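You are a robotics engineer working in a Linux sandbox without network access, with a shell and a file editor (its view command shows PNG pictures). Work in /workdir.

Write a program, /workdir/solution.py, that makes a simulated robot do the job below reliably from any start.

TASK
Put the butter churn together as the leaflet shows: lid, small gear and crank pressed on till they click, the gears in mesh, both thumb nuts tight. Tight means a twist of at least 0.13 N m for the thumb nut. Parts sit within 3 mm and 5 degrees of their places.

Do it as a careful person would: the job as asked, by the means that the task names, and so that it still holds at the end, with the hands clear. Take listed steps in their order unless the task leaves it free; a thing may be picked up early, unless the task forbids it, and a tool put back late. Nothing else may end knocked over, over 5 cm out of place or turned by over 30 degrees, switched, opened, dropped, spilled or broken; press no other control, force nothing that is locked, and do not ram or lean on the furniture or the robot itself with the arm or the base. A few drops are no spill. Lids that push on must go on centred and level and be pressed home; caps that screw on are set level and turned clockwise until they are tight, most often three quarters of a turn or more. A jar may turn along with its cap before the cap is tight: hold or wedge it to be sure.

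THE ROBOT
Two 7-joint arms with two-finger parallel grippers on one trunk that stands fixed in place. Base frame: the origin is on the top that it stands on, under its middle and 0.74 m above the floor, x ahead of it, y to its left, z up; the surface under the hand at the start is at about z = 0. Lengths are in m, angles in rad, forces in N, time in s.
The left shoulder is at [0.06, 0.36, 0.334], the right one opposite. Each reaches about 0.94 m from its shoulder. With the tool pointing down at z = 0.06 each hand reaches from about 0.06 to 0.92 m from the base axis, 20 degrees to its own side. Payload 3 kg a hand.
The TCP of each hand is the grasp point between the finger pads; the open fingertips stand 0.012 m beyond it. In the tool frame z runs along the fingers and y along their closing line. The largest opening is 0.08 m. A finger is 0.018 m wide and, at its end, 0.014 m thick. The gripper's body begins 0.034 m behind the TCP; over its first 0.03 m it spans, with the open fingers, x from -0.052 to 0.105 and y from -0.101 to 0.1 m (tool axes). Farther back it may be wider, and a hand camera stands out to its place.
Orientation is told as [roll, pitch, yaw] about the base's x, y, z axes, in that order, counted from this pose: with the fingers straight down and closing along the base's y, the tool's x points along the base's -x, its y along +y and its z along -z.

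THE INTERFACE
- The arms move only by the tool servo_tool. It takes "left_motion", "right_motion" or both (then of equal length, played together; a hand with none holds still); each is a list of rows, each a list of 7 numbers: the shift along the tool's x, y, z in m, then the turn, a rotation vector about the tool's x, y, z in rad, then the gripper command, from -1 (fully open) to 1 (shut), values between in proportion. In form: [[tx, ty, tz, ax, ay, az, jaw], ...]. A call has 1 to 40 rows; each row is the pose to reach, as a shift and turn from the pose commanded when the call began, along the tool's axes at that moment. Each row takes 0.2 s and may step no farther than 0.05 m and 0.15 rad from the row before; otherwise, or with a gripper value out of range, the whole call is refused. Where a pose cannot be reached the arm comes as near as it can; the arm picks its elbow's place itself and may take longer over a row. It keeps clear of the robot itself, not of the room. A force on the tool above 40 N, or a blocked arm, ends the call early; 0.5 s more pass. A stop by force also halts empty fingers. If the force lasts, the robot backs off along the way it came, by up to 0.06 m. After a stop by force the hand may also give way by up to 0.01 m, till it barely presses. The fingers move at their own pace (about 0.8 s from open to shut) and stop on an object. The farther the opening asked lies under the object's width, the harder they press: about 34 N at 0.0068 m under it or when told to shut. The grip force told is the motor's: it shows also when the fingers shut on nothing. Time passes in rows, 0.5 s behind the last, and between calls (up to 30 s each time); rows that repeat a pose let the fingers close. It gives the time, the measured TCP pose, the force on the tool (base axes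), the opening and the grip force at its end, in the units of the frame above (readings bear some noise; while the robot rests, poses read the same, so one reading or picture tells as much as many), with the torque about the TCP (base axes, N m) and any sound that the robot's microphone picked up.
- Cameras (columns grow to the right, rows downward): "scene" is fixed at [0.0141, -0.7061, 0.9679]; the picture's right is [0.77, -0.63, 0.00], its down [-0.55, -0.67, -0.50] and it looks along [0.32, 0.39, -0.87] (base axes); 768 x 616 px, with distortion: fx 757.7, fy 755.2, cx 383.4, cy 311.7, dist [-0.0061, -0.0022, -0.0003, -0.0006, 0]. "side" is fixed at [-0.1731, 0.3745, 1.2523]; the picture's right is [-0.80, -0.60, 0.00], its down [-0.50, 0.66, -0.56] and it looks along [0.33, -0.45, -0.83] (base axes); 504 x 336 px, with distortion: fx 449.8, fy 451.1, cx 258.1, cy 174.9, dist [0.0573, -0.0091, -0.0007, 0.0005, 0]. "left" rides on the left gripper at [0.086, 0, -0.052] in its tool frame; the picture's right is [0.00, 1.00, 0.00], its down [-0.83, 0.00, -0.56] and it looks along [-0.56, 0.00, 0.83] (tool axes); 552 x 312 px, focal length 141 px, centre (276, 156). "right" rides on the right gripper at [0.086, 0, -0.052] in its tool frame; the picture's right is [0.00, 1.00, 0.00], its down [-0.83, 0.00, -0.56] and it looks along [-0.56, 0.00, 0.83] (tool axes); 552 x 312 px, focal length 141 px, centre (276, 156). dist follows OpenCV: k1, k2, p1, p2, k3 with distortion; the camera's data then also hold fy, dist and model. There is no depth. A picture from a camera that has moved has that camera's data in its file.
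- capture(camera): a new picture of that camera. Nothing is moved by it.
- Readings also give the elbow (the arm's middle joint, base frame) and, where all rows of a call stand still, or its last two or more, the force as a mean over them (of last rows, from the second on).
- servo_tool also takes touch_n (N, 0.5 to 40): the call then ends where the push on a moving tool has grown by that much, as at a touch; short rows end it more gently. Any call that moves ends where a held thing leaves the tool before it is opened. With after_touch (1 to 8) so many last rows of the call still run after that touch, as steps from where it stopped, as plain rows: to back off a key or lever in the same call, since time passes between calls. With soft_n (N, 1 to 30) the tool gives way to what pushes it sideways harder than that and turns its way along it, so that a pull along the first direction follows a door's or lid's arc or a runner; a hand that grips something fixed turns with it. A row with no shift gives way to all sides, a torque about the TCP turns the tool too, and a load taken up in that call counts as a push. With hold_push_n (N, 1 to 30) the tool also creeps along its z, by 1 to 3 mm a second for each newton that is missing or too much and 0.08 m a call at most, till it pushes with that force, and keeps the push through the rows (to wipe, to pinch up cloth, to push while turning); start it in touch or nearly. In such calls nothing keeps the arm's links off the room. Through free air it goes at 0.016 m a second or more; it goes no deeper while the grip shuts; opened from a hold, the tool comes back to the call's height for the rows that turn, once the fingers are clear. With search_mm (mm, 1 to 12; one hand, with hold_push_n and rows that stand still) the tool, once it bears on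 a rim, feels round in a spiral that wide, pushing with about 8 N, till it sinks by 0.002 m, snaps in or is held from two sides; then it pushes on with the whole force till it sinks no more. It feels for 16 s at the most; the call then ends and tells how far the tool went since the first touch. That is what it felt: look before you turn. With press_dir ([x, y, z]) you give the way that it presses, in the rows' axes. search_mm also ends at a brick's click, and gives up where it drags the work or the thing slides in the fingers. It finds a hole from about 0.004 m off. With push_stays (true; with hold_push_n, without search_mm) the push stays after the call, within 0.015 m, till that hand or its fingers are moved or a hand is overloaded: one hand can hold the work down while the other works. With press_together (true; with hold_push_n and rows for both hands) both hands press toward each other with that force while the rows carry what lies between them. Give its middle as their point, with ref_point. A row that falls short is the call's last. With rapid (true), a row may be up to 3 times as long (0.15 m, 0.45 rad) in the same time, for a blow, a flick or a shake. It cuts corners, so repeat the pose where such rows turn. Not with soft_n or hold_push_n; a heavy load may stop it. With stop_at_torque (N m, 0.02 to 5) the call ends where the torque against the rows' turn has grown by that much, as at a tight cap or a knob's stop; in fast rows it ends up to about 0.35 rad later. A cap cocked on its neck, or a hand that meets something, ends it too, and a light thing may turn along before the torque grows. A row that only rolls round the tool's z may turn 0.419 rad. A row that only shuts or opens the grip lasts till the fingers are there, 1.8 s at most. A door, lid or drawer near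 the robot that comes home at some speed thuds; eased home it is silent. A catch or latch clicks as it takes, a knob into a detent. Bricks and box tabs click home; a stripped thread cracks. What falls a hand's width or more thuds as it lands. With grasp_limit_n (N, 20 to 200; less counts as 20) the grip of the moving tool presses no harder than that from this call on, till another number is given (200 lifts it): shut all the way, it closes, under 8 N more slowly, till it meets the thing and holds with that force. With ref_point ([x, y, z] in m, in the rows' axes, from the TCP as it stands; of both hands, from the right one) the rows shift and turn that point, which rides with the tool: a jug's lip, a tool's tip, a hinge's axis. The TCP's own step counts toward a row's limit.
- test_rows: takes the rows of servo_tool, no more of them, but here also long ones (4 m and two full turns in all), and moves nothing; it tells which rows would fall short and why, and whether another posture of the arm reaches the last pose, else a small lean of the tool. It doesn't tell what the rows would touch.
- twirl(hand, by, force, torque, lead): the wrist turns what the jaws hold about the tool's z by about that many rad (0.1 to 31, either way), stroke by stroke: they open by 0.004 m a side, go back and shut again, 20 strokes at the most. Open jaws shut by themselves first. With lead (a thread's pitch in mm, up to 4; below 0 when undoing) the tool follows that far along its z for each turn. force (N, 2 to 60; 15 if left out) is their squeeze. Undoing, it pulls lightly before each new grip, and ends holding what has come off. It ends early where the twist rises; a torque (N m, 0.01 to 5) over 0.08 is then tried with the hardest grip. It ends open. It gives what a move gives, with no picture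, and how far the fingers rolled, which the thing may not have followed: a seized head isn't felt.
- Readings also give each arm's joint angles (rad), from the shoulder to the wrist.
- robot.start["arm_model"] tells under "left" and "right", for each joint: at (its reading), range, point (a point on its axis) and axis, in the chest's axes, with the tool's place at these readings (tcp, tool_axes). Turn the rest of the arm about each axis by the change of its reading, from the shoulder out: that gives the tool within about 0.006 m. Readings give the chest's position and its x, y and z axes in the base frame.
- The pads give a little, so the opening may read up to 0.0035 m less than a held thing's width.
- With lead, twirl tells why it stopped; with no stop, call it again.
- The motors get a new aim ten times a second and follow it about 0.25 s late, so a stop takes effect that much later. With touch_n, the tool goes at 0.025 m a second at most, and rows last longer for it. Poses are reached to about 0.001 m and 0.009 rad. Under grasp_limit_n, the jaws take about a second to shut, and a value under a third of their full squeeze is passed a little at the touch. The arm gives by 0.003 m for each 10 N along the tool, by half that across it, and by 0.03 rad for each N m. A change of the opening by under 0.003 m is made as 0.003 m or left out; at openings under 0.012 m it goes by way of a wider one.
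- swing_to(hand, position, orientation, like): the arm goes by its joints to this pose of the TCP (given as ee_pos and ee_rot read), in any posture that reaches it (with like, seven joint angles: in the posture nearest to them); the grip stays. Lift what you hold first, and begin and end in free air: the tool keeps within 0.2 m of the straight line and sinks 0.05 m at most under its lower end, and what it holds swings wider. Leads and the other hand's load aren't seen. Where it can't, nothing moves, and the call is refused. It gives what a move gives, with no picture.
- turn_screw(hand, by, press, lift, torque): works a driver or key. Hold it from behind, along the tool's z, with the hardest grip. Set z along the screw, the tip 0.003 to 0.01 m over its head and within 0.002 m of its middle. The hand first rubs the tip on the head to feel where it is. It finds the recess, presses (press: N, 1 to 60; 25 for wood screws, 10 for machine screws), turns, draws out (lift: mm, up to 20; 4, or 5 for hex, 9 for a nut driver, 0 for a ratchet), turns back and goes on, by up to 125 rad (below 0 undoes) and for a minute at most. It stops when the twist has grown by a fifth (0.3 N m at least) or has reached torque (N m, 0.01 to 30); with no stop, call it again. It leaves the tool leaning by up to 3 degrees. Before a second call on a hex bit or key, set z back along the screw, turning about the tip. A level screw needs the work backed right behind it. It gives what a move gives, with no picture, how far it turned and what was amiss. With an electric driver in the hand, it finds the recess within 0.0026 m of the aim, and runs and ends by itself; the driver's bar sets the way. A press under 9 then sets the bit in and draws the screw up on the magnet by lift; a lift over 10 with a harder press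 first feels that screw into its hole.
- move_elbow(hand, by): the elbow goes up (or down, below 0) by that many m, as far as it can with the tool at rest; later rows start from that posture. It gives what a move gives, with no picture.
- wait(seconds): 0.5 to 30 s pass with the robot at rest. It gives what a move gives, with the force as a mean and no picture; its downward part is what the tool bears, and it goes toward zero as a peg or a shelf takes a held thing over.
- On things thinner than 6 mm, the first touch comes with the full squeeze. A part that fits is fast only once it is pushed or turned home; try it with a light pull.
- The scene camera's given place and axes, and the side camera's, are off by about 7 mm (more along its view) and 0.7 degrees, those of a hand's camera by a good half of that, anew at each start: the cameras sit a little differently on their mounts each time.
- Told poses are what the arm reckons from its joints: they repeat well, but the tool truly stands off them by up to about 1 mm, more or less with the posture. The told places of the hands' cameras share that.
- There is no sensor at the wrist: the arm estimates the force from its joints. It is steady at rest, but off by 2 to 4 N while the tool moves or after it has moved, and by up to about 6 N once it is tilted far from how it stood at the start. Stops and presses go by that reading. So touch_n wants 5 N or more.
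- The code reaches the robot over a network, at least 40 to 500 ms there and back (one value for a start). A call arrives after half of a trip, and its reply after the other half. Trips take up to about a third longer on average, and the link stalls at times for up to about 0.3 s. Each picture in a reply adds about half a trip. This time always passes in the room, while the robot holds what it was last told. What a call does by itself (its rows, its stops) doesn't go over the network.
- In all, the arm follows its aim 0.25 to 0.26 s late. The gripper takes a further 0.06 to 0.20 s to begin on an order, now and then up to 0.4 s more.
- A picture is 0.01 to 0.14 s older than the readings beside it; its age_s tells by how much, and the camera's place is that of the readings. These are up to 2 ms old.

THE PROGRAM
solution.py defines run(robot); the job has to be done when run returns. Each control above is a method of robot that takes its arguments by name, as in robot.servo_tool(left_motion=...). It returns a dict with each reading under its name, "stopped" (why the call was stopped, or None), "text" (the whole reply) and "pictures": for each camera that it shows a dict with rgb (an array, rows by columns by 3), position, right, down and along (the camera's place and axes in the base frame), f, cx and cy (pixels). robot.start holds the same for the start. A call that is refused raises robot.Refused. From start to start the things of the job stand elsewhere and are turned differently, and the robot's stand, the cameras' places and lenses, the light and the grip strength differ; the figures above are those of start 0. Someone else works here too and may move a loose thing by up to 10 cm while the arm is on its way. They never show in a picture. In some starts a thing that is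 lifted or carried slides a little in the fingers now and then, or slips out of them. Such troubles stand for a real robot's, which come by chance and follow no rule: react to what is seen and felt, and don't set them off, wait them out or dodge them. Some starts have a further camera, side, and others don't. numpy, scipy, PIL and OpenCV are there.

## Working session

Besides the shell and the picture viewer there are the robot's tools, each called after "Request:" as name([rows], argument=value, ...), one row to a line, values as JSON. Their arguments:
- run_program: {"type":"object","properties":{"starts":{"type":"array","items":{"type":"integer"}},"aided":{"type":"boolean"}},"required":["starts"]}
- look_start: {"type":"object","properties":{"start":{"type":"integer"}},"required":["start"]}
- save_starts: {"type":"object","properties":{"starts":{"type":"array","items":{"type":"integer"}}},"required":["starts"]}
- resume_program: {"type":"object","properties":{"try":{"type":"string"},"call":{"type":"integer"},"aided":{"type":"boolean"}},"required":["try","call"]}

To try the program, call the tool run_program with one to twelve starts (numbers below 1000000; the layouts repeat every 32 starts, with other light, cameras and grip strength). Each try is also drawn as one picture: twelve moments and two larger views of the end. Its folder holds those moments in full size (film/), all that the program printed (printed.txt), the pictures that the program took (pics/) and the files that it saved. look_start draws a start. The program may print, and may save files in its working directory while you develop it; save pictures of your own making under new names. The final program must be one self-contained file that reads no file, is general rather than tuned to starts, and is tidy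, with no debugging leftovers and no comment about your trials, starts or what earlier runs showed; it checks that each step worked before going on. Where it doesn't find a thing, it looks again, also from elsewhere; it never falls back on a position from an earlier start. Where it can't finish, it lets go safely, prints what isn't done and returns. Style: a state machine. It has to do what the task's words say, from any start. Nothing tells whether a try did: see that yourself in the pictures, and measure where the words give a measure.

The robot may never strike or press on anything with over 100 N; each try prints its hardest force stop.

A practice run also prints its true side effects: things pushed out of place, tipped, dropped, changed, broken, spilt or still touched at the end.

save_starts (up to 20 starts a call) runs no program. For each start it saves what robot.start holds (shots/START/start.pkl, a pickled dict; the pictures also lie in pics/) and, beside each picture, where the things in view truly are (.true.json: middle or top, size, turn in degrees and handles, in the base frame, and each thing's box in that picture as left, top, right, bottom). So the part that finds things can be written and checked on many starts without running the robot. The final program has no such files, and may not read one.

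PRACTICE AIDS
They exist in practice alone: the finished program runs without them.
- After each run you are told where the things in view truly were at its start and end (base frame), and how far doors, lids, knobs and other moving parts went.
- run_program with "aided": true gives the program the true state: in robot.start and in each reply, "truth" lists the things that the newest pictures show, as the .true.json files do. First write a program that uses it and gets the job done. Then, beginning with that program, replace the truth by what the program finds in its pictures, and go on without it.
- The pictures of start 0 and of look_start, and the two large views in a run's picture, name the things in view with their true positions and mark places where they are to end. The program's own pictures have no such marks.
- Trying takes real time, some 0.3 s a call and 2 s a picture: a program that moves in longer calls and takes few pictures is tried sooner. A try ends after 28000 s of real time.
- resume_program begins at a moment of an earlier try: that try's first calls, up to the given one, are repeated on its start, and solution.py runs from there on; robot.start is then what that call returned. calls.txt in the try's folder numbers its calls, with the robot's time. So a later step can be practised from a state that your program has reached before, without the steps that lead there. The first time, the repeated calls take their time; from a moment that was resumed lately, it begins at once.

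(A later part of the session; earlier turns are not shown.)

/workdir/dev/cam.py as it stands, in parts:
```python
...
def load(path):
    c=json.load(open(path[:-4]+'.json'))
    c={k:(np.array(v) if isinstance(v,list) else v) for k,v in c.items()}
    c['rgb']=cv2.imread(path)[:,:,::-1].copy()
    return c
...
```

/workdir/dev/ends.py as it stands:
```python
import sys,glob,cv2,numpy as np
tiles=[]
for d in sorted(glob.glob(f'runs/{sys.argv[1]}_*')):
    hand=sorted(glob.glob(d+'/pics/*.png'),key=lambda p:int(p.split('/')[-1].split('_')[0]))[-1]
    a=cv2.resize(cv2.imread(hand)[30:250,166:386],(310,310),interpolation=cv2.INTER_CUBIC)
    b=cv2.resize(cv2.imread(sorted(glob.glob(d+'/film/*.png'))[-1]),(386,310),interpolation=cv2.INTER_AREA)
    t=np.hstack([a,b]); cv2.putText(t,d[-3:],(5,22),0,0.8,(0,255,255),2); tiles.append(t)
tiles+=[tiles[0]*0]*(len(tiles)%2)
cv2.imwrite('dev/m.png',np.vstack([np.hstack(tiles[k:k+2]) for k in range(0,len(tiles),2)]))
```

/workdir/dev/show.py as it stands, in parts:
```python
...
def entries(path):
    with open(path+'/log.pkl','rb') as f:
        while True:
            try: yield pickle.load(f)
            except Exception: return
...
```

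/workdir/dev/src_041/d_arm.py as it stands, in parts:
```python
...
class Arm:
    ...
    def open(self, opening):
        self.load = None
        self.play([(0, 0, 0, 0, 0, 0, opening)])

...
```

```bash
cd /workdir; cat src/h_find.py
```

```text
# ---------------------------------------------------------------- finding things

def cells_of(table, pitch):
    """Points all over the table, as rows and columns."""
    xs, ys = (np.arange(-half, half, pitch) for half in table.kind.bounds.high[:2])
    return apply(table.pose, grid(xs, ys, [0.0])).reshape(len(xs), len(ys), 3)


def find_table(views, arms):
    """The smallest rectangle round the arms' feet and the largest patch of the table's colour; its x runs across it."""
    cells = cells_of(Thing(Shape(Block((-1300, 1300), (-1300, 1300), (0, 0))), np.eye(4)), 0.01)
    votes = 0
    for view in views:
        pixels = view.project(cells)
        steep = length(cells - view.pose[:3, 3]) < 4 * view.pose[2, 3]
        votes += steep * view.sample(view.free, pixels) * (view.sample(view.colour("table"), pixels) - 0.3)
    patches = cv2.morphologyEx(np.uint8(votes > 0.2), cv2.MORPH_OPEN, np.ones((5, 5)))
    _, labels, stats, _ = cv2.connectedComponentsWithStats(patches)
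    if len(stats) < 2:
        raise Trouble("the table was not found")
    feet = [arm.chain.foot[:2, 3] + 0.07 * OUTWARDS[:, :2] for arm in arms]
    largest = cells[labels == 1 + stats[1:, cv2.CC_STAT_AREA].argmax(), :2]
    middle, sides, angle = cv2.minAreaRect(np.float32(np.vstack([largest, *feet])))
    yaw = wrap(2 * (angle + 90 * (sides[0] > sides[1])) * DEG) / 2
    depth, width = np.sort(sides) / 2 / MM
    return Thing(Shape(Block((-depth, depth), (-width, width), (-30, 0))), shift(*middle) @ turn(z=yaw))


def flat_moves(steps, yaws=(0.0,), pivot=(0.0, 0.0)):
    """Moves on the table: each of the steps along x with each along y, and each turn about the pivot."""
    return np.array([about(pivot, shift(x, y) @ turn(z=yaw)) for x, y, yaw in product(steps, steps, yaws)])


class Search:
    """Looks for one kind of thing by its colours, in those parts of the views that nothing else accounts for.

    The table's wooden border and what lies behind it can mislead, so that strip is searched only if asked for.
    """

    def __init__(self, kind, views, table, others, border=False):
        self.kind, self.views, self.table, self.others = kind, views, table, others
        self.masks = [self.mask(view, border) for view in views]

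    def mask(self, view, border):
        def top(inset, height):
            x, y = self.table.kind.bounds.high[:2] / MM - inset
            slab = Thing(Shape(Block((-x, x), (-y, y), (-1, height))), self.table.pose)
            return cv2.resize(view.covered([slab]), tuple(view.size))

        area = 1 if self.kind is LEAFLET else top(30, 0)
        if border:
            area = np.maximum(area, top(-5, 25) * (1 - view.colour("wood")))
        return area * cv2.resize(view.free * (1 - view.covered(self.others)), tuple(view.size))

    def votes(self, points, colour):
        """For each point, the evidence of all views, and how well they see it."""
        votes = weights = 0
        for view, mask in zip(self.views, self.masks):
            pixels = view.project(points)
            weight = view.sample(mask, pixels) * np.minimum(0.4 / length(points - view.pose[:3, 3]), 1) ** 3
            votes, weights = votes + weight * view.evidence(colour, pixels), weights + weight
        return np.array([votes / (weights + 0.15), weights])

    def likeness(self, pose, moves):
        """How well the colours bear out the pose after each move (at best one), and how well it is seen there."""
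        def votes(points, colour):
            return self.votes(points @ moves[:, :3, :3].transpose(0, 2, 1) + moves[:, None, :3, 3], colour)

        inside = [votes(apply(pose, points), colour) for colour, points in self.kind.samples.items()]
        inside = np.concatenate(inside, 2).mean(2)
        rim = Thing(self.kind, pose).rim()
        rim += OUTWARDS * (8 * MM + np.ptp(rim, axis=0).max() / 15)
        rim[:, 2] = apply(pose, self.kind.solids[0].corners())[:, 2].min()
        return 0.7 * inside[0] + 0.3 * votes(rim, "table")[0].mean(1), inside[1]

    def likeness_at(self, pose):
        return self.likeness(pose, np.eye(4)[None])[0][0]

    def candidates(self, rest, near=None):
        """Likely poses, each with its likeness. The search begins at patches of the first solid's colour."""
        solid = self.kind.solids[0]
        anchor, size = (solid.low + solid.high) / 2, np.median(solid.high - solid.low)
        raised = (0, 0, apply(rest, anchor)[2])
        pitch = np.clip(size / 10, 3 * MM, 15 * MM)
        cells = cells_of(self.table, pitch)
        allowed = length(cells - near) < 0.2 if near is not None else np.ones(cells.shape[:2], bool)
        for other in self.others:
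            allowed[allowed] = np.any(cells[allowed] @ OUTWARDS.T > (other.rim() * OUTWARDS).sum(1) + 0.016, 1)
        votes = self.votes(cells + raised, solid.colour)[0]
        narrow, wide = (cv2.GaussianBlur(votes, (0, 0), share * size / pitch) for share in (0.25, 1))
        patches = narrow - 0.3 * wide
        symmetry = self.kind.symmetry if abs(rest[2, 2]) > 0.99 else 1
        yaws = ROUND[:len(ROUND) // symmetry] if symmetry else [0.0]
        if self.kind is LEAFLET:
            rest, yaws = turn(z=heading(self.table.pose) - np.pi / 2) @ rest, [0.0]
        steps = np.array([0, -1, 1])
        rounds = (2, yaws), (2, [0]), (2, [0]), (1, [0]), (0.5, yaws), (1, 5 * DEG * steps), (0.5, 2 * DEG * steps)
        found = []
        while len(found) < 5 and patches[allowed].max(initial=-1) > 0:
            seed = cells[allowed][patches[allowed].argmax()]
            allowed &= length(cells - seed) > size
            pose = shift(*(seed - apply(rest, anchor))[:2]) @ rest
            for scale, turns in rounds:
                moves = flat_moves(steps * scale * pitch, turns, apply(pose, anchor)[:2])
                scores = self.likeness(pose, moves)[0]
                pose = moves[scores.argmax()] @ pose
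            found.append((scores.max(), Thing(self.kind, pose)))
        return found

    def best(self, near=None):
        """Poses of the likeliest such thing: one for each way that it may rest there."""
        found = [self.candidates(rest, near) for rest in self.kind.rests]
        top, likeliest = max((pair for pairs in found for pair in pairs), key=first, default=(0, None))
        found = [[(score, thing.pose) for score, thing in pairs
                  if score > max(top - 0.25, 0.3) and length(thing.centre - likeliest.centre) < self.kind.size / 2]
                 for pairs in found]
        return [max(pairs, key=first)[1] for pairs in found if pairs]


class Eyes:
    """Takes the pictures and keeps the room's picture of things up to date."""

    SEEN = 0.62
    CLEARLY = 1.05
    ALIKE = 0.25
    LEAST_MERIT = 0.25
    UPRIGHT = 0.12
    AS_IT_STOOD = 0.12

    def __init__(self, robot, room):
        self.robot, self.room = robot, room
        arms = {arm.name: arm for arm in room.arms}
        self.first = [View(picture, room, arms.get(name)) for name, picture in robot.start["pictures"].items()]
        self.views = []

    def look(self, arm):
        return View(self.robot.capture(camera=arm.name)["pictures"][arm.name], self.room, arm)

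    def tour(self, arm, enough):
        """Takes the arm's camera from one best next place to another, while there is enough left to see."""
        room = self.room
        cells = cells_of(room.table, 0.025).reshape(1, -1, 3)
        foot = arm.chain.foot[:3, 3]
        wanted = (length(cells[0] - foot) < 0.85) & (cells[0, :, 1] * np.sign(foot[1]) > -0.1)

        def worth(view, points, free):
            nearness = np.clip(0.2 / length(points - view.pose[:3, 3]) ** 2 - 0.3, 0, 1)
            return view.sample(free, view.project(points)) * nearness

        postures = arm.chain.all_round((0.34, 0.48, 0.62), [0.32], ROUND[::4])
        postures = postures[(arm.chain.tool(postures)[:, 0, 3] > 0.15) & (room.clearance(arm, postures, 0.08) > 0.02)]
        if not len(postures):
            return
        model = next(view for view in self.first if view.arm is arm)
        hand = Thing(Shape(Balls(hand_spheres(0.08))), model.tool)
        prospects = np.array([apply(model.tool @ inverse(pose), cells[0]) for pose in arm.chain.tool(postures)])
        gains = 1 - np.exp(-worth(model, prospects, 1 - model.covered([hand])))
        while True:
            seen = sum(worth(view, cells, view.free * (1 - view.covered(room.things)))[0] for view in self.views)
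            news = gains @ (wanted * np.exp(-seen)) * 0.025 ** 2
            if news.max() < enough:
                return
            best = np.argmax(news / (4 + np.abs(postures - arm.posture).max(1)))
            gains[length(postures - postures[best]) < 0.8] = 0
            room.travel(arm, postures[best])
            self.views.append(self.look(arm))
            room.table = find_table(self.first + self.views, room.arms)

    def sights(self, thing, views, pivot=None, most=400):
        """The thing's edges in the views; they move about the pivot or, without one, with each view's hand."""
        others = [other for other in self.room.things if other is not thing]
        sights = []
        for view in views:
            lines = outline(view, thing, others + view.load)
            lines = lines[::len(lines) * len(views) // most + 1]
            weight = min(0.3 / length(thing.pose[:3, 3] - view.pose[:3, 3]), 1) ** 2
            sights.append(Edges(view, lines, view.tool if pivot is None else pivot, weight))
        return sights

    def sharpen(self, thing, views, reach, swing=8 * DEG):
        """Slides and turns a thing on the table till its edges fit, and tells how well they do.

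        The edges of glass are faint, so they count for more, provided that much of them shows.
        """
        turns = thing.kind.symmetry or not thing.upright
        sights = self.sights(thing, views, shift(*thing.centre))
        move, score = align(sights, [reach, reach, 0, 0, 0, swing if turns else 0])
        thing.pose = about(thing.centre, move) @ thing.pose
        shown = max(len(edges.points) for edges in sights) * len(views) / 200
        return score * (1.4 * min(shown, 1) if "glass" in thing.kind.samples else 1)

    def calibrate(self, arm, spans, things=()):
        """Finds how the hand's camera sits, from the fingers and from things whose places are known."""
        views = [view for view in self.first + self.views if view.arm is arm]
        sights = [Edges(view, finger_edges(view)[k % 3::3], view.tool, 2 / len(views)) for k, view in enumerate(views)]
        for thing in things:
            sights += self.sights(thing, views[1:], most=120)
        arm.mount = inverse(align(sights, spans)[0]) @ arm.mount

    def find(self, kinds):
        """Fills the room with those kinds of things that the survey's views show; returns the kinds that they don't."""
        room, missing = self.room, list(kinds)
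        known, room.things = room.things, []
        for thing in known:
            if thing.kind in missing and self.still_there(thing):
                room.things.append(thing)
                missing.remove(thing.kind)
        brass = []
        for thing in filter(None, map(self.discover, list(missing))):
            room.things.append(thing)
            missing.remove(thing.kind)
            brass += [thing] * (thing.kind in (NUT, SMALL_GEAR))
        self.sort_out(brass)
        return missing

    def still_there(self, thing):
        score = self.sharpen(thing, self.views, 6 * MM)
        return score + self.search(thing, self.views).likeness_at(thing.pose) / 2 > self.CLEARLY

    def discover(self, kind):
        """A further thing of that kind that both colours and edges bear out, or None."""
        phantoms = []
        for border in (False, False, True, True):
            search = Search(kind, self.views, self.room.table, self.room.things + phantoms, border)
            poses = search.best()
            if poses:
                thing = Thing(kind, poses[0])
                _, score = self.polish(thing, self.views, poses, self.UPRIGHT)
                if score > self.SEEN and search.likeness_at(thing.pose) > self.ALIKE:
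                    return thing
                phantoms.append(Thing(kind, poses[0]))
        return None

    def sort_out(self, brass):
        """The small gear and the thumb nuts have one colour; the gear is the one whose edges say so most."""
        gear = next((thing for thing in brass if thing.kind is SMALL_GEAR), None)
        if gear and len(brass) > 1:
            for thing in brass:
                thing.pose = shift(*thing.centre[:2])
            likeliest = max(brass, key=lambda thing: self.gear_like(thing, self.views))
            gear.kind, likeliest.kind = likeliest.kind, SMALL_GEAR

    def doubt(self, thing, view):
        """If a small gear that could not be taken looks like a nut from close by, the likeliest nut is the gear."""
        nuts = [other for other in self.room.things if other.kind is NUT]
        if nuts and thing.kind is SMALL_GEAR and thing.upright and self.gear_like(thing, [view]) < 0:
            max(nuts, key=lambda nut: self.gear_like(nut, self.views)).kind, thing.kind = SMALL_GEAR, NUT

    def other_side_up(self, bridge, view):
        """Whether a flat bridge shows another side than was thought, which is put right. Its top has broad rings."""
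        rings = apply(bridge.pose, BRIDGE_RINGS) * (1, 1, 0) + (0, 0, 9 * MM)
        top_shows = view.sample(view.colour("brass"), view.project(rings)).mean(1).max() > 0.88
        DEBUG("rings", view.sample(view.colour("brass"), view.project(rings)).mean(1))
        wrong = abs(bridge.pose[2, 2]) > 0.99 and top_shows != bridge.upright
        if wrong:
            bridge.pose = about(bridge.centre, turn(*np.pi * bridge.pose[:3, 1])) @ bridge.pose
        return wrong

    def variants(self, thing, views, pose):
        """Poses to fit from. Colours tell little about how a lid is turned, or which way a small part lies."""
        thing.pose = pose
        if thing.kind.size > 0.05 or abs(pose[2, 2]) > 0.99:
            self.sharpen(thing, views, max(8 * MM, thing.kind.size / 10))
            if not (thing.upright and "pale" in thing.kind.samples):
                return [thing.pose]
        return [thing.turned(angle) for angle in ROUND]

    def merit(self, thing, views, score):
        """What speaks for a fitted pose. The sharpness of its edges is not enough to tell how a part rests."""
        if len(thing.kind.rests) == 1:
            return score
        others = [other for other in self.room.things if other is not thing]
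        return 0.2 * score + sum(edge_support(view, thing, others) + area_support(view, thing) for view in views)

    def likeliest(self, thing, views, poses, reach, upright=0.0):
        """Fits a thing from each pose and keeps the best, with a bonus if upright. Tells its merit and sharpness."""
        fits = []
        for thing.pose in poses:
            score = self.sharpen(thing, views, reach)
            fits.append((self.merit(thing, views, score) + upright * thing.upright, thing.pose))
        DEBUG("polish", thing.kind.name, str([(round(tilt(f[1]) / DEG), round(float(f[0]), 2)) for f in sorted(fits, key=first)[::-1][:4]]))
        merit, thing.pose = max(fits, key=first)
        return merit, self.sharpen(thing, views, 4 * MM)

    def polish(self, thing, views, starts, upright=0.0):
        poses = [pose for start in starts for pose in self.variants(thing, views, start)]
        return self.likeliest(thing, views, poses, 4 * MM, upright)

    def gear_like(self, thing, views):
        """By how much an upright brass part's edges are more like the small gear's than a thumb nut's."""
        kind, pose, scores = thing.kind, thing.pose, []
        for thing.kind in (SMALL_GEAR, NUT):
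            scores.append(self.sharpen(thing, views, 4 * MM))
            thing.pose = pose
        thing.kind = kind
        return scores[0] - scores[1]

    def survey(self, kinds):
        """Looks the table over, more closely if something is missing, and returns the kinds that stay missing."""
        room = self.room
        room.floor, self.views = LEAFLET_HEIGHT, []
        for enough in (0.04, 0.025):
            for arm in room.arms[::-1]:
                self.tour(arm, enough)
                self.calibrate(arm, [0.011] * 3 + [0] * 3)
            missing = self.find(kinds)
            if not missing:
                break
        for _ in range(2):
            for arm in room.arms[::-1]:
                self.calibrate(arm, [0.002] * 3 + [0.012] * 3, room.things)
            for thing in room.things:
                self.sharpen(thing, self.views, 4 * MM, 3 * DEG)
        room.floor = 0.0
        return missing

    def search(self, thing, views, border=False):
        others = [other for other in self.room.things if other is not thing]
        return Search(thing.kind, views, self.room.table, others, border)

    def locate(self, thing, view):
        """Fits a thing as it stood or, if that fits better, as its colours show it now. Tells how far it has moved."""
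        before = thing.pose
        score = self.sharpen(thing, [view], 8 * MM)
        fits = [(self.merit(thing, [view], score) + self.AS_IT_STOOD * (1 + thing.revisions), score, thing.pose)]
        others = [pose for pose in self.search(thing, [view]).best(thing.centre) if thing.way_from(pose) > 6 * MM]
        if others:
            fits.append((*self.polish(thing, [view], others), thing.pose))
        merit, score, thing.pose = max(fits, key=first)
        DEBUG("locate", thing.kind.name, [(round(float(f[0]), 2), round(float(f[1]), 2)) for f in fits].__repr__(), thing.pose, round(np.arccos(thing.pose[2, 2].clip(-1, 1)) / DEG))
        if score < self.SEEN or merit < self.LEAST_MERIT:
            thing.pose = before
            raise Trouble(f"the {thing.kind.name} is not to be seen where it was")
        thing.revisions += thing.pose[:3, 2] @ before[:3, 2] < 0.7
        return thing.way_from(before)

    def review(self, arm, target):
        """Looks whether the target and the things round it are still in their places, and follows any that moved."""
        view = self.look(arm)
        if arm.load:
            self.measure_hold(arm, view)
        moves = [self.locate(target, view)] if target else []
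        for thing in self.room.things:
            if thing is not target and thing.kind is not LEAFLET:
                likeness, seen = self.search(thing, [view]).likeness(thing.pose, flat_moves((0, -4 * MM, 4 * MM)))
                if seen[0] > 0.6 and likeness.max() < -0.1:
                    DEBUG("gone", thing.kind.name, round(likeness.max(), 2))
                    moves.append(self.locate(thing, view))
        return max(moves, default=0) < 8 * MM

    def measure_hold(self, arm, view):
        """Finds how the part sits in the fingers. Its height and tilt stay as they were unless it has clearly slid."""
        thing, pivot = view.load[0], view.tool @ shift(z=PAD_MIDDLE)
        sights = [Edges(view, outline(view, thing), pivot)]
        roll = 5 * DEG * bool(thing.kind.symmetry or not thing.upright)
        (move, score), (slid, better) = (align(sights, [6 * MM, 1.5 * MM, rise, 0, tip, roll])
                                         for rise, tip in ((0, 0), (8 * MM, 15 * DEG)))
        DEBUG("hold", round(score, 2), round(better, 2), (move[:3, 3] / MM).round(1), (slid[:3, 3] / MM).round(1), (rotvec(slid) / DEG).round())
        if max(score, better) < self.SEEN:
            raise Trouble(f"the {thing.kind.name} does not show in the fingers as it should")
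        thing.pose = pivot @ (slid if better > score + 0.15 else move) @ inverse(pivot) @ thing.pose
        arm.hold = inverse(view.tool) @ thing.pose

    def height_of(self, part, view):
        """How high above its place on the churn a part shows, or None if it doesn't show there."""
        spans = [MM, MM, 0.02, 0, 0, 8 * DEG * bool(part.kind.symmetry)]
        move, score = align(self.sights(part, [view], part.pose), spans)
        DEBUG("height", round(score, 2), (move[:3, 3] / MM).round(1))
        return move[2, 3] if score > self.SEEN else None
```

```bash
cd /workdir; python - <<'EOF'
from PIL import Image
import glob,json,numpy as np
fs=sorted(glob.glob('runs/044_start353/pics/*.png'))
P=np.array([0.526,-0.198,0.04])
out=[]
for f in fs:
    n=int(f.split('/')[-1][:3])
    if n<86: continue
    j=json.load(open(f[:-4]+'.json'))
    pos=np.array(j['position']);d=P-pos
    z=d@np.array(j['along']); 
    if z<=0: continue
    u=j['cx']+j['f']*(d@np.array(j['right']))/z; v=j['cy']+j['f']*(d@np.array(j['down']))/z
    im=Image.open(f); r=j['f']*0.1/z
    if 0<u<im.width and 0<v<im.height: out.append((r,f,u,v))
out.sort(reverse=True)
print(len(fs),[(round(r),f[-14:]) for r,f,u,v in out[:14]])
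M=Image.new('RGB',(1280,640))
for k,(r,f,u,v) in enumerate(out[:8]):
    M.paste(Image.open(f).crop((int(u-r),int(v-r),int(u+r),int(v+r))).resize((320,320),Image.BICUBIC),(k%4*320,k//4*320))
M.save('dev/m.png')
EOF
```

```text
267 [(86, 's/101_left.png'), (60, '/166_right.png'), (60, '/278_right.png'), (60, '/496_right.png'), (60, '/392_right.png'), (60, '/610_right.png'), (60, '/129_right.png'), (60, '/568_right.png'), (60, '/242_right.png'), (60, '/462_right.png'), (59, '/349_right.png'), (59, '/401_right.png'), (59, '/618_right.png'), (59, '/286_right.png')]
```

View /workdir/dev/m.png

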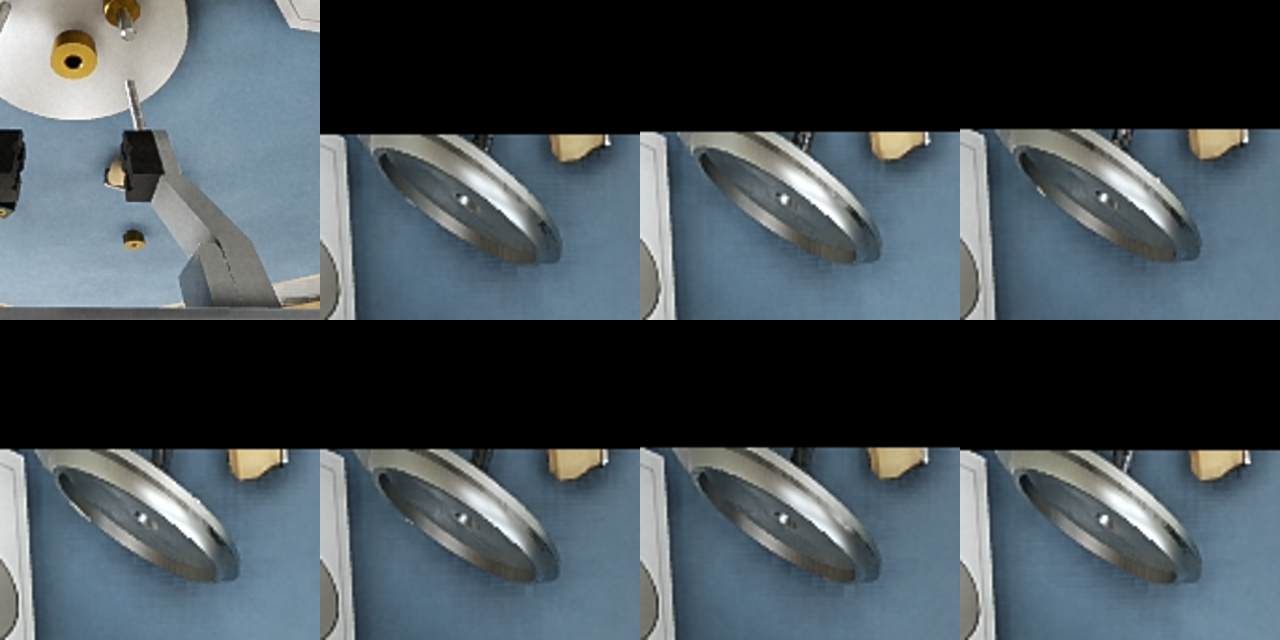

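```bash
cd /workdir; cat runs/042_start313/printed.txt; cat dev/logger.py; for r in 044_start313 044_start346 044_start352 044_start353 044_start317 044_start359; do echo == $r; python dev/show.py runs/$r "state,take,locate" 0 175 | grep -A3 "locate lid" | cut -c1-260 | head -12; done
```

```text
tighten: the left arm fell short
tighten: stopped in row 7 (left hand): the arm was blocked (hand on the other arm); the commanded pose is now the measured one
tighten: stopped in row 7 (left hand): the arm was blocked (hand on the other arm); the commanded pose is now the measured one
tighten: stopped in row 1 (left hand): the arm was blocked (arm near the other arm); the commanded pose is now the measured one
A thumb nut is tight: its last 3 strokes ended at 0.22 N m on average.
pick: the thumb nut is no longer held as it was taken
A thumb nut is tight: its last 3 strokes ended at 0.26 N m on average.
The butter churn is put together.


# ---- development only
import pickle as _pk, time as _tm, traceback as _tb
class _Log:
    def __init__(s, robot):
        s.r = robot; s.start = robot.start; s.Refused = robot.Refused; s.n = 0; s.t = 0; s.truth = robot.start.get("truth")
        s.f = open("log.pkl", "wb"); s.put("start", {}, robot.start)
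    def put(s, name, kw, r):
        r = dict(r); s.t = r.get("t", s.t); s.truth = r.get("truth") or s.truth
        r["pictures"] = {k: {**p, "rgb": cv2.imencode(".png", p["rgb"])[1]} for k, p in r.get("pictures", {}).items()}
        _pk.dump((s.n, name, kw, r), s.f); s.f.flush()
    def note(s, *what):
        _pk.dump((s.n, "note", {}, what), s.f); s.f.flush()
    def __getattr__(s, name):
        def call(**kw):
            r = getattr(s.r, name)(**kw); s.n += 1; s.put(name, kw, r); return r
        return call
def DEBUG(*what):
    LOG.note(round(LOG.t), *[w for w in what if not isinstance(w, View)])
Job.MOST_TROUBLES = 15
_run = run
def run(robot):
    global LOG
    LOG = _Log(robot); t0 = _tm.time(); c0 = _tm.process_time()
    try: _run(LOG)
    except Exception: print("CRASH", [(f.name, f.lineno) for f in _tb.extract_tb(__import__("sys").exc_info()[2])][-3:], _tb.format_exc().splitlines()[-1][:200])
    print(f"[calls {LOG.n} sim {LOG.t:.0f} real {_tm.time()-t0:.0f} cpu {_tm.process_time()-c0:.0f}]")
== 044_start313
 <PLAN1 c53 t122> <PICK c53 t122> locate lid [(1.71, 1.59), (1.59, 1.59)] [ 470.9 -446.2    0. ] 0; locate lid [(1.86, 1.74), (1.72, 1.73)] [ 469.8 -446.2    0. ] 0; take 23.4 [-0.1  0.1 26.9]; <STAGE c66 t152>
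 <PLAN1 c74 t171> <PICK c74 t171> locate lid [(1.46, 1.34)] [380.2 -68.8   0. ] 0; locate lid [(1.57, 1.45)] [381.  -69.4   0. ] 0; take 23.5 [ 0.6 -0.1 26.2];
 <RECOVER c87 t198>
 <SURVEY c90 t202>
 <PLAN1 c130 t269> <PICK c130 t269> locate lid [(1.65, 1.53), (1.54, 1.54)] [380.9 -69.    0. ] 0; locate lid [(1.58, 1.46), (1.45, 1.45)] [380.4 -68.2   0. ] 0; take 23.4 [ 0.3  0.1 26.2]; <AIM c140 t307> locate churn [(1.04, 0.92)] [ 158.2 -174.8    0. ] 0; 
 <PLAN2 c154 t332> <PICK c154 t332> locate small gear [(1.09, 1.4)] [ 403.4 -228.8    0. ] 0; locate small gear [(1.9, 1.52), (1.06, 0.98)] [ 403.2 -228.4    0. ] 0; take 14.7 [ 0.6 -0.  20.8]; <AIM c165 t355> locate churn [(1.55, 1.43), (1.43, 1.43)] [ 178.4 
== 044_start346
 <PLAN1 c49 t129> <PICK c49 t129> locate lid [(1.67, 1.55), (1.54, 1.55)] [ 641.3 -515.7    0. ] 0; locate lid [(1.78, 1.66), (1.65, 1.65)] [ 640.1 -516.     0. ] 0; take 23.6 [ 0.3  0.  26.2];
 <RECOVER c61 t161>
 <SURVEY c64 t165>
 <PLAN1 c100 t234> <PICK c100 t234> locate lid [(1.62, 1.5)] [ 636.6 -517.1    0. ] 0; locate lid [(1.78, 1.66)] [ 636.4 -517.2    0. ] 0; take 23.6 [ 0.6  0.1 26.3]; <STAGE c111 t276>
 <PLAN1 c119 t298> <PICK c119 t298> locate lid [(1.89, 1.77)] [ 419.2 -139.4    0. ] 0; locate lid [(1.84, 1.72), (1.64, 1.72)] [ 419.6 -138.3    0. ] 0; take 23.5 [ 0.3 -0.  26.3]; <AIM c131 t326> locate churn [(1.47, 1.35)] [ 162.4 -214.9    0. ] 0; locate c
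 <PLAN2 c144 t352> <PICK c144 t352> locate small gear [(1.05, 1.4), (0.92, 1.48)] [283.4   0.9   0. ] 0; locate small gear [(-3.0, 0.26), (1.69, 1.27)] [216.7 -19.3   0. ] 0;
 <PLAN2 c154 t378> <PICK c154 t378> locate small gear [(1.1, 1.48), (0.94, 1.51)] [217.2 -18.6   0. ] 0; locate small gear [(1.58, 1.34), (0.98, 0.89)] [216.7 -19.7   0. ] 0; take 14.6 [-0.1  0.  21.4]; <AIM c164 t401> locate churn [(1.44, 1.32), (1.32, 1.33)]
== 044_start352
 <PLAN1 c50 t122> <PICK c50 t122> locate lid [(1.42, 1.3)] [ 478.3 -310.     0. ] 0; locate lid [(1.52, 1.4)] [ 478.1 -310.     0. ] 0; take 23.7 [-0.2  0.1 26. ];
 <RECOVER c60 t142>
 <SURVEY c63 t145>
 <PLAN1 c106 t221> <PICK c106 t221> locate lid [(1.5, 1.38), (1.35, 1.38)] [ 476.  -303.7    0. ] 0; locate lid [(1.44, 1.32)] [ 476.3 -303.5    0. ] 0; take 23.2 [ 0.2 -0.  26.7]; <AIM c117 t261> locate churn [(0.95, 0.83)] [ 231.5 -253.7    0. ] 0; locate ch
 <PLAN2 c130 t284> <PICK c130 t284> locate small gear [(1.2, 1.53), (0.96, 1.48)] [272.2 154.8   0. ] 0; locate small gear [(1.67, 1.37), (0.94, 0.93)] [272.9 154.1   0. ] 0; take 15.0 [-0.6 -0.1 21. ]; <STAGE c144 t320>
 <PLAN2 c152 t338> <PICK c152 t338> locate small gear [(1.0, 1.32), (0.77, 1.3)] [310.3 -19.5   0. ] 0; locate small gear [(1.71, 1.47), (0.96, 0.95)] [310.1 -19.2   0. ] 0; take 14.5 [ 0.3 -0.  20.8]; <AIM c167 t373> locate churn [(1.35, 1.23), (1.24, 1.23)] 
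== 044_start353
 <PLAN1 c73 t167> <PICK c73 t167> locate lid [(1.77, 1.65), (1.89, 1.89)] [ 472.6 -126.3    0. ] 0;
 <PLAN1 c78 t172> <PICK c78 t172> locate lid [(1.96, 1.84)] [ 472.7 -126.5    0. ] 0; locate lid [(1.96, 1.84), (1.86, 1.84)] [ 473.  -126.6    0. ] 0; take 23.8 [ 0.1  0.1 27.3];
 <RECOVER c88 t191>
 <SURVEY c91 t194>
== 044_start317
 <PLAN1 c50 t132> <PICK c50 t132> locate lid [(1.93, 1.81)] [ 539.6 -217.4    0. ] 0; locate lid [(1.77, 1.65)] [ 540.1 -218.     0. ] 0; take 23.7 [-0.2 -0.1 26.5]; <AIM c61 t154> locate churn [(1.36, 1.24)] [ 242.8 -297.8    0. ] 0; locate churn [(1.38, 1.26
 <PLAN2 c74 t178> <PICK c74 t178> locate small gear [(1.08, 1.38), (0.8, 1.25)] [291.9 -48.    0. ] 0; locate small gear [(1.78, 1.43), (1.65, 1.42)] [292.1 -48.9   0. ] 0; take 14.4 [-0.  0. 21.]; <AIM c85 t203> locate churn [(1.72, 1.6), (1.59, 1.6)] [ 262.8
 <PLAN3 c101 t231> <PICK c101 t231> locate large gear [(1.06, 1.23), (0.26, 0.67)] [ 212.8 -145.3    0. ] 0; locate large gear [(1.47, 1.08), (0.28, 0.64)] [ 213.2 -145.9    0. ] 0; take 17.3 [ 0.3 -0.1 44.1]; <AIM c111 t253> locate churn [(1.75, 1.63), (1.62,
 <PLAN4 c122 t270> <PICK c122 t270> locate sleeve [(0.92, 1.31), (0.03, 0.81)] [116.2 -87.8   0. ] 0; locate sleeve [(1.78, 1.46), (1.02, 1.04)] [116.6 -88.8   0. ] 0; take 14.7 [ 4.2 -0.1 34.6]; <STAGE c132 t293>
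== 044_start359
 <PLAN1 c52 t131> <PICK c52 t131> locate lid [(1.65, 1.53)] [ 426.1 -157.6    0. ] 0; locate lid [(1.59, 1.47)] [ 426.  -157.9    0. ] 0; take 23.5 [ 0.1  0.2 26.4]; <AIM c63 t155> locate churn [(0.98, 0.86)] [ 261.8 -308.1    0. ] 0; locate churn [(1.23, 1.11
 <PLAN2 c76 t181> <PICK c76 t181> locate small gear [(1.05, 1.35), (0.76, 1.22)] [314.7 140.3   0. ] 0; locate small gear [(1.58, 1.2), (0.98, 0.81)] [314.2 139.8   0. ] 0; take 14.7 [-0.1  0.  21. ]; <AIM c88 t208> locate churn [(1.38, 1.26)] [ 293.  -287.9  
 <PLAN3 c102 t230> <PICK c102 t230> locate large gear [(1.3, 1.06), (0.38, 0.74)] [ 145.3 -239.3    0. ] 0; locate large gear [(1.37, 1.07), (-0.04, 0.56)] [ 145.1 -238.9    0. ] 0; take 17.3 [10.9  0.2 44.4]; <STAGE c115 t249>
 <PLAN3 c124 t270> <PICK c124 t270> locate large gear [(1.0, 1.17), (0.29, 0.69)] [ 152.8 -182.9    0. ] 0; locate large gear [(1.34, 1.04), (0.35, 0.75)] [ 151.  -182.7    0. ] 0; take 17.3 [ 0.8 -0.2 44. ]; <AIM c134 t290> locate churn [(1.56, 1.44), (1.44, 
```

```bash
cd /workdir; cat dev/t34.py; python dev/t34.py 044 10 | cut -c1-250; for r in 044_start317 044_start313 044_start346 044_start352 044_start359; do python dev/show.py runs/$r "pull" 0 2000 | tr -d '\n' | sed 's/pull //g' | cut -c1-900; echo; done; cat runs/*/printed.txt | grep -o "the [a-z ]* is no longer" | sort | uniq -c
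```

```text
import sys,glob,numpy as np
sys.path.insert(0,'/workdir/dev')
from show import entries
w=lambda a:(a+180)%360-180
for path in sorted(sum([glob.glob('runs/'+p+'*') for p in sys.argv[1].split(',')],[])):
    rows=[]; prev=None; free=[]
    for n,name,kw,r in entries(path):
        if name=='note':
            if r[1]=='state':
                if rows and r[2]!='TIGHTEN':
                    tw=[x[1] for x in rows[:-4]]
                    print(path[-8:],s,'free',np.round([np.mean(tw),np.std(tw),np.max(tw)],2) if tw else '', '|'.join(f' {a} tw{b} nut{c} jar{d} F{e} g{f} ' for a,b,c,d,e,f in rows[-int(sys.argv[2]):])); rows=[]
                st=r[2]
            if r[1]=='push': F=r[2]
            if r[1]=='stroke':
                if cur and prev: rows.append((r[2],r[4],round(w(cur[0]-cur[1]-prev[0]+prev[1])),round(w(cur[1]-prev[1])),F,gf))
                prev=cur
        elif name!='capture':
            s='left' if 'left_motion' in kw or kw.get('hand')=='left' else 'right'
            p=np.array(r[s+'_ee_pos']); T=r.get('truth') or []
            if r[s+'_grip_force']>5: gf=round(r[s+'_grip_force'])
            nut=[t for t in T if t['name']=='thumb nut' and np.linalg.norm(t['centre']-p)<0.03]; br=[t for t in T if t['name']=='gear bridge']
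            cur=(nut[0]['yaw'],br[0]['yaw']) if nut and br else None
 <START c0 t0> <SURVEY c1 t1> <PLAN0 c23 t46> <PICK c23 t46> <AIM c37 t104> <SEAT c45 t119> <CHECK c46 t128> <PLAN1 c50 t132> <PICK c50 t132> <AIM c61 t154> <SEAT c67 t163> <PRESS c68 t168> <MAKE_ROOM c69 t172> <CHECK c70 t174> <PLAN2 c74 t178> <PICK c74 t178> <AIM c85 t203> <SEAT c93 t214> <PRESS c94 t217> <CHECK c97 t227> <PLAN3 c101 t231> <PICK c101 t231> <AIM c111 t253> <SEAT c117 t262> <CHECK c118 t266> <PLAN4 c122 t270> <PICK c122 t270> <STAGE c132 t293> <PLAN4 c140 t312> <PICK c140 t312> <AIM c152 t335> <SEAT c158 t344> <CHECK c159 t351> <PLAN5 c163 t354> <PICK c163 t354> <STAGE c176 t387> <PLAN5 c184 t406> <PICK c184 t406> <AIM c196 t432> <SEAT c202 t440> <CHECK c203 t447> <PLAN6 c207 t450> <PICK c207 t450> <STAGE c218 t474> <PLAN6 c226 t497> <PICK c226 t497> <AIM c237 t518> <SEAT c244 t531> <CHECK c245 t536> <PLAN7 c249 t539> <PICK c249 t539> <STAGE c261 t568> <PLAN7 c269 t588> 

 <START c0 t0> <SURVEY c0 t0> <PLAN0 c28 t48> <PICK c28 t48> <AIM c40 t101> <SEAT c48 t110> <CHECK c49 t119> <PLAN1 c53 t122> <PICK c53 t122> <STAGE c66 t152> <PLAN1 c74 t171> <PICK c74 t171> <RECOVER c87 t198> <SURVEY c90 t202> <PLAN1 c130 t269> <PICK c130 t269> <AIM c140 t307> <SEAT c146 t314> <PRESS c147 t319> <MAKE_ROOM c149 t326> <CHECK c150 t328> <PLAN2 c154 t332> <PICK c154 t332> <AIM c165 t355> <SEAT c171 t363> <PRESS c175 t370> <CHECK c176 t373> <PLAN3 c180 t376> <PICK c180 t376> <AIM c190 t396> <SEAT c197 t404> <CHECK c201 t412> <PLAN4 c205 t414> <PICK c205 t414> <AIM c215 t434> <SEAT c221 t442> <CHECK c222 t448> <PLAN5 c226 t451> <PICK c226 t451> <AIM c236 t470> <SEAT c242 t478> <CHECK c243 t484> <PLAN6 c247 t487> <PICK c247 t487> <AIM c258 t501> <SEAT c265 t512> <CHECK c266 t517> <PLAN7 c270 t520> <PICK c270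 t520> <STAGE c283 t547> <PLAN7 c293 t568> <PICK c293 t568> <AIM c307

 <START c0 t0> <SURVEY c1 t1> <PLAN0 c25 t47> <PICK c25 t47> <AIM c37 t104> <SEAT c44 t116> <CHECK c45 t125> <PLAN1 c49 t129> <PICK c49 t129> <RECOVER c61 t161> <SURVEY c64 t165> <PLAN1 c100 t234> <PICK c100 t234> <STAGE c111 t276> <PLAN1 c119 t298> <PICK c119 t298> <AIM c131 t326> <SEAT c137 t336> <PRESS c138 t341> <MAKE_ROOM c139 t345> <CHECK c140 t348> <PLAN2 c144 t352> <PICK c144 t352> <PLAN2 c154 t378> <PICK c154 t378> <AIM c164 t401> <SEAT c171 t410> <PRESS c172 t413> <CHECK c173 t417> <PLAN3 c177 t421> <PICK c177 t421> <STAGE c191 t455> <PLAN3 c199 t476> <PICK c199 t476> <AIM c211 t504> <SEAT c217 t513> <CHECK c221 t521> <PLAN4 c225 t525> <PICK c225 t525> <STAGE c239 t560> <PLAN4 c247 t581> <PICK c247 t581> <AIM c259 t610> <SEAT c265 t617> <CHECK c266 t623> <PLAN5 c270 t627> <PICK c270 t627> <STAGE c281 t646> <PLAN5 c290 t667> <PICK c290 t667> <AIM c300 t688> <SEAT c306 t695> <CHE

 <START c0 t0> <SURVEY c0 t0> <PLAN0 c26 t47> <PICK c26 t47> <AIM c37 t97> <SEAT c45 t110> <CHECK c46 t118> <PLAN1 c50 t122> <PICK c50 t122> <RECOVER c60 t142> <SURVEY c63 t145> <PLAN1 c106 t221> <PICK c106 t221> <AIM c117 t261> <SEAT c123 t269> <PRESS c124 t274> <MAKE_ROOM c125 t278> <CHECK c126 t281> <PLAN2 c130 t284> <PICK c130 t284> <STAGE c144 t320> <PLAN2 c152 t338> <PICK c152 t338> <AIM c167 t373> <SEAT c173 t381> <PRESS c174 t384> <CHECK c175 t388> <PLAN3 c179 t391> <PICK c179 t391> <STAGE c193 t424> <PLAN3 c201 t442> <PICK c201 t442> <AIM c215 t472> <SEAT c221 t480> <CHECK c225 t497> <PLAN4 c229 t500> <PICK c229 t500> <AIM c239 t521> <SEAT c247 t533> <CHECK c248 t539> <PLAN5 c252 t543> <PICK c252 t543> <STAGE c262 t564> <PLAN5 c270 t582> <PICK c270 t582> <AIM c280 t601> <SEAT c287 t610> <CHECK c288 t616> <PLAN6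 c292 t619> <PICK c292 t619> <STAGE c306 t650> <PLAN6 c314 t672> <PIC

 <START c0 t0> <SURVEY c2 t2> <PLAN0 c26 t48> <PICK c26 t48> <AIM c38 t105> <SEAT c46 t117> <CHECK c47 t126> <PLAN1 c52 t131> <PICK c52 t131> <AIM c63 t155> <SEAT c69 t164> <PRESS c70 t169> <MAKE_ROOM c71 t173> <CHECK c72 t176> <PLAN2 c76 t181> <PICK c76 t181> <AIM c88 t208> <SEAT c96 t218> <PRESS c97 t221> <CHECK c98 t226> <PLAN3 c102 t230> <PICK c102 t230> <STAGE c115 t249> <PLAN3 c124 t270> <PICK c124 t270> <AIM c134 t290> <SEAT c140 t300> <CHECK c147 t314> <PLAN4 c151 t318> <PICK c151 t318> <AIM c161 t341> <SEAT c168 t352> <CHECK c169 t358> <PLAN5 c173 t362> <PICK c173 t362> <AIM c184 t386> <SEAT c191 t395> <CHECK c192 t401> <PLAN6 c196 t405> <PICK c196 t405> <STAGE c208 t435> <PLAN6 c216 t458> <PICK c216 t458> <AIM c227 t484> <SEAT c233 t494> <CHECK c234 t499> <PLAN7 c238 t503> <PICK c238 t503> <STAGE c250 t531> <PLAN7 c259 t554> <PICK c259 t554> <AIM c270 t579> <SEAT c277 t591> <TI

     12 the bridge is no longer
     23 the crank is no longer
      9 the large gear is no longer
     12 the lid is no longer
      4 the paddle is no longer
      4 the sleeve is no longer
      9 the small gear is no longer
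     21 the thumb nut is no longer
```

```bash
cd /workdir; python dev/ends.py 044
```

```text
(no output)
```

View /workdir/dev/m.png

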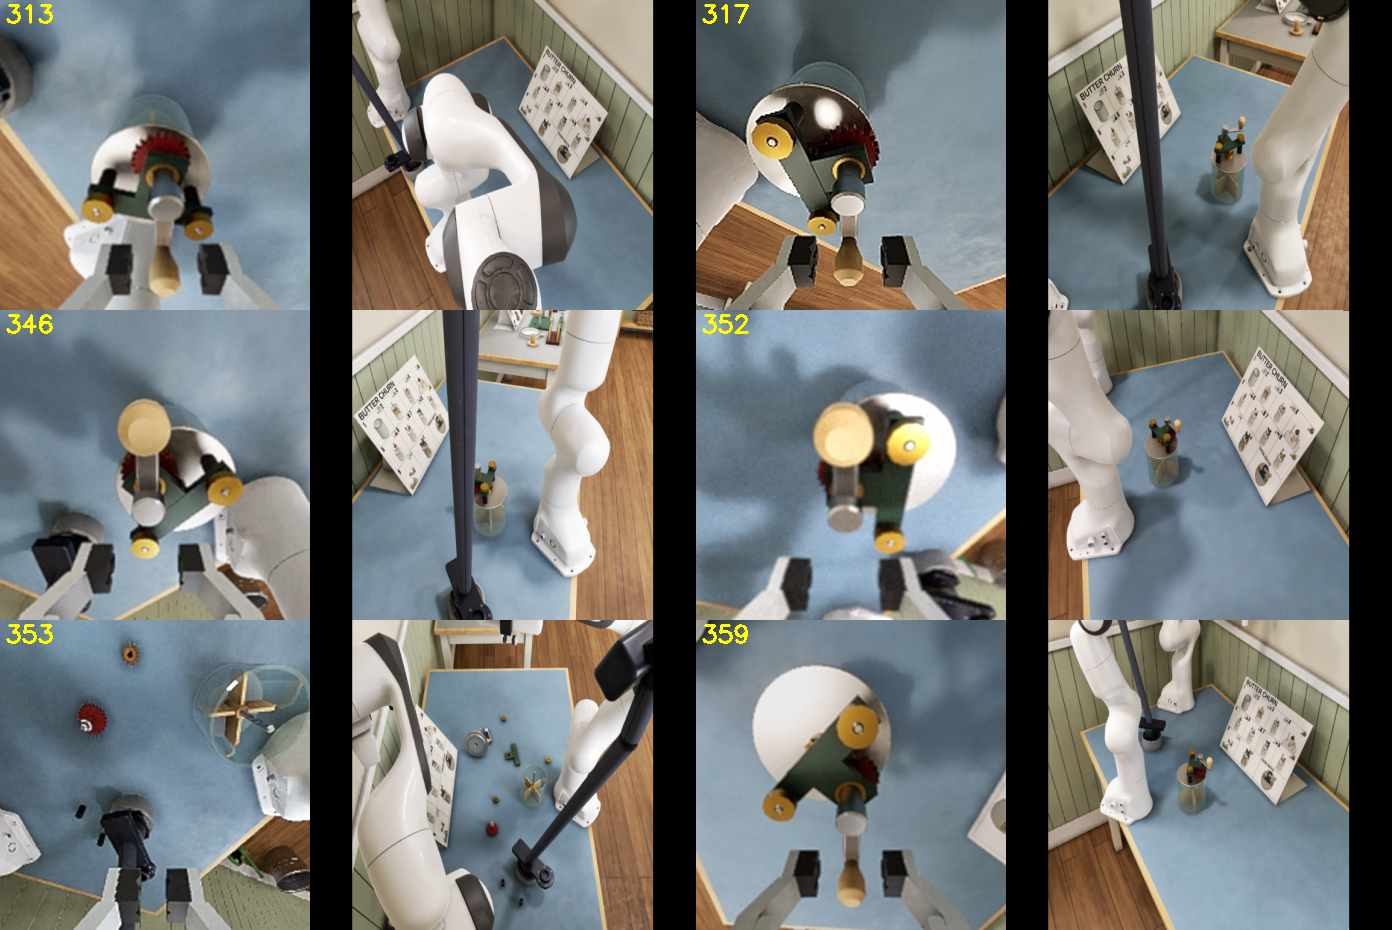

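```bash
cd /workdir; cat > dev/t61.py <<'EOF'
import sys,glob,numpy as np
sys.path.insert(0,'/workdir/dev')
from show import entries
for path in sorted(sum([glob.glob('runs/'+p+'*') for p in sys.argv[1].split(',')],[])):
    rows=[]
    for n,name,kw,r in entries(path):
        if name=='note':
            if r[1]=='state':
                if rows:
                    a=np.array(rows); print(path[-8:],len(a),'pull mean',np.hypot(a[:,0],a[:,1]).mean().round(1),'max',np.hypot(a[:,0],a[:,1]).max().round(1),'push max',a[:,2].max(),'stops',int(a[:,4].sum()),'turned',a[-1,5],'last tw',a[-8:,3].tolist(),'last pulls',np.hypot(a[-6:,0],a[-6:,1]).round(1).tolist()); rows=[]
            if r[1]=='pull': p=r[2:4]
            if r[1]=='push': F=r[2]
            if r[1]=='stroke': rows.append((*p,F,r[4],r[3],r[2]))
EOF
python dev/t61.py 044
```

```text
start313 29 pull mean 3.2 max 5.4 push max 20.0 stops 3 turned 37.6 last tw [0.01, 0.11, 0.28, 0.15, 0.0, 0.25, 0.13, 0.3] last pulls [5.2, 4.6, 4.8, 4.2, 4.0, 4.0]
start313 29 pull mean 2.5 max 4.0 push max 29.0 stops 2 turned 38.7 last tw [0.1, 0.0, -0.01, 0.02, 0.09, 0.22, 0.23, 0.23] last pulls [3.8, 4.0, 4.0, 2.7, 3.4, 2.1]
start317 22 pull mean 2.7 max 4.2 push max 18.0 stops 2 turned 36.1 last tw [0.01, -0.01, -0.01, 0.04, 0.14, 0.24, 0.23, 0.36] last pulls [3.9, 4.1, 4.0, 4.0, 4.2, 2.3]
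start317 19 pull mean 0.8 max 1.9 push max 21.0 stops 1 turned 35.9 last tw [-0.01, -0.02, 0.01, -0.01, 0.02, 0.13, 0.33, 0.3] last pulls [0.6, 1.2, 0.6, 0.9, 1.3, 1.9]
start346 25 pull mean 3.7 max 5.7 push max 18.0 stops 2 turned 36.5 last tw [0.14, -0.02, 0.09, 0.03, 0.15, 0.21, 0.26, 0.39] last pulls [4.2, 4.1, 4.2, 5.4, 5.3, 5.7]
start346 27 pull mean 1.4 max 2.7 push max 23.0 stops 2 turned 37.3 last tw [-0.06, -0.08, 0.02, -0.04, 0.01, 0.19, 0.25, 0.24] last pulls [2.7, 2.5, 2.1, 2.5, 1.1, 1.4]
start352 17 pull mean 1.5 max 2.3 push max 16.0 stops 0 turned 35.7 last tw [0.02, 0.02, -0.03, -0.02, 0.06, 0.15, 0.35, 0.33] last pulls [1.6, 1.2, 1.8, 0.6, 1.0, 1.9]
start352 22 pull mean 2.1 max 3.6 push max 25.0 stops 1 turned 36.4 last tw [-0.01, -0.01, 0.04, 0.01, 0.02, 0.12, 0.32, 0.35] last pulls [3.0, 2.6, 1.2, 1.4, 2.8, 0.8]
start359 27 pull mean 3.6 max 5.0 push max 18.0 stops 6 turned 36.1 last tw [-0.02, 0.02, 0.01, 0.05, 0.23, 0.22, 0.17, 0.32] last pulls [4.9, 5.0, 4.4, 4.0, 4.0, 4.1]
start359 26 pull mean 1.3 max 4.1 push max 21.0 stops 5 turned 36.0 last tw [-0.03, 0.04, -0.01, 0.04, 0.19, 0.23, 0.18, 0.29] last pulls [0.7, 0.2, 1.5, 2.2, 4.1, 3.6]
```

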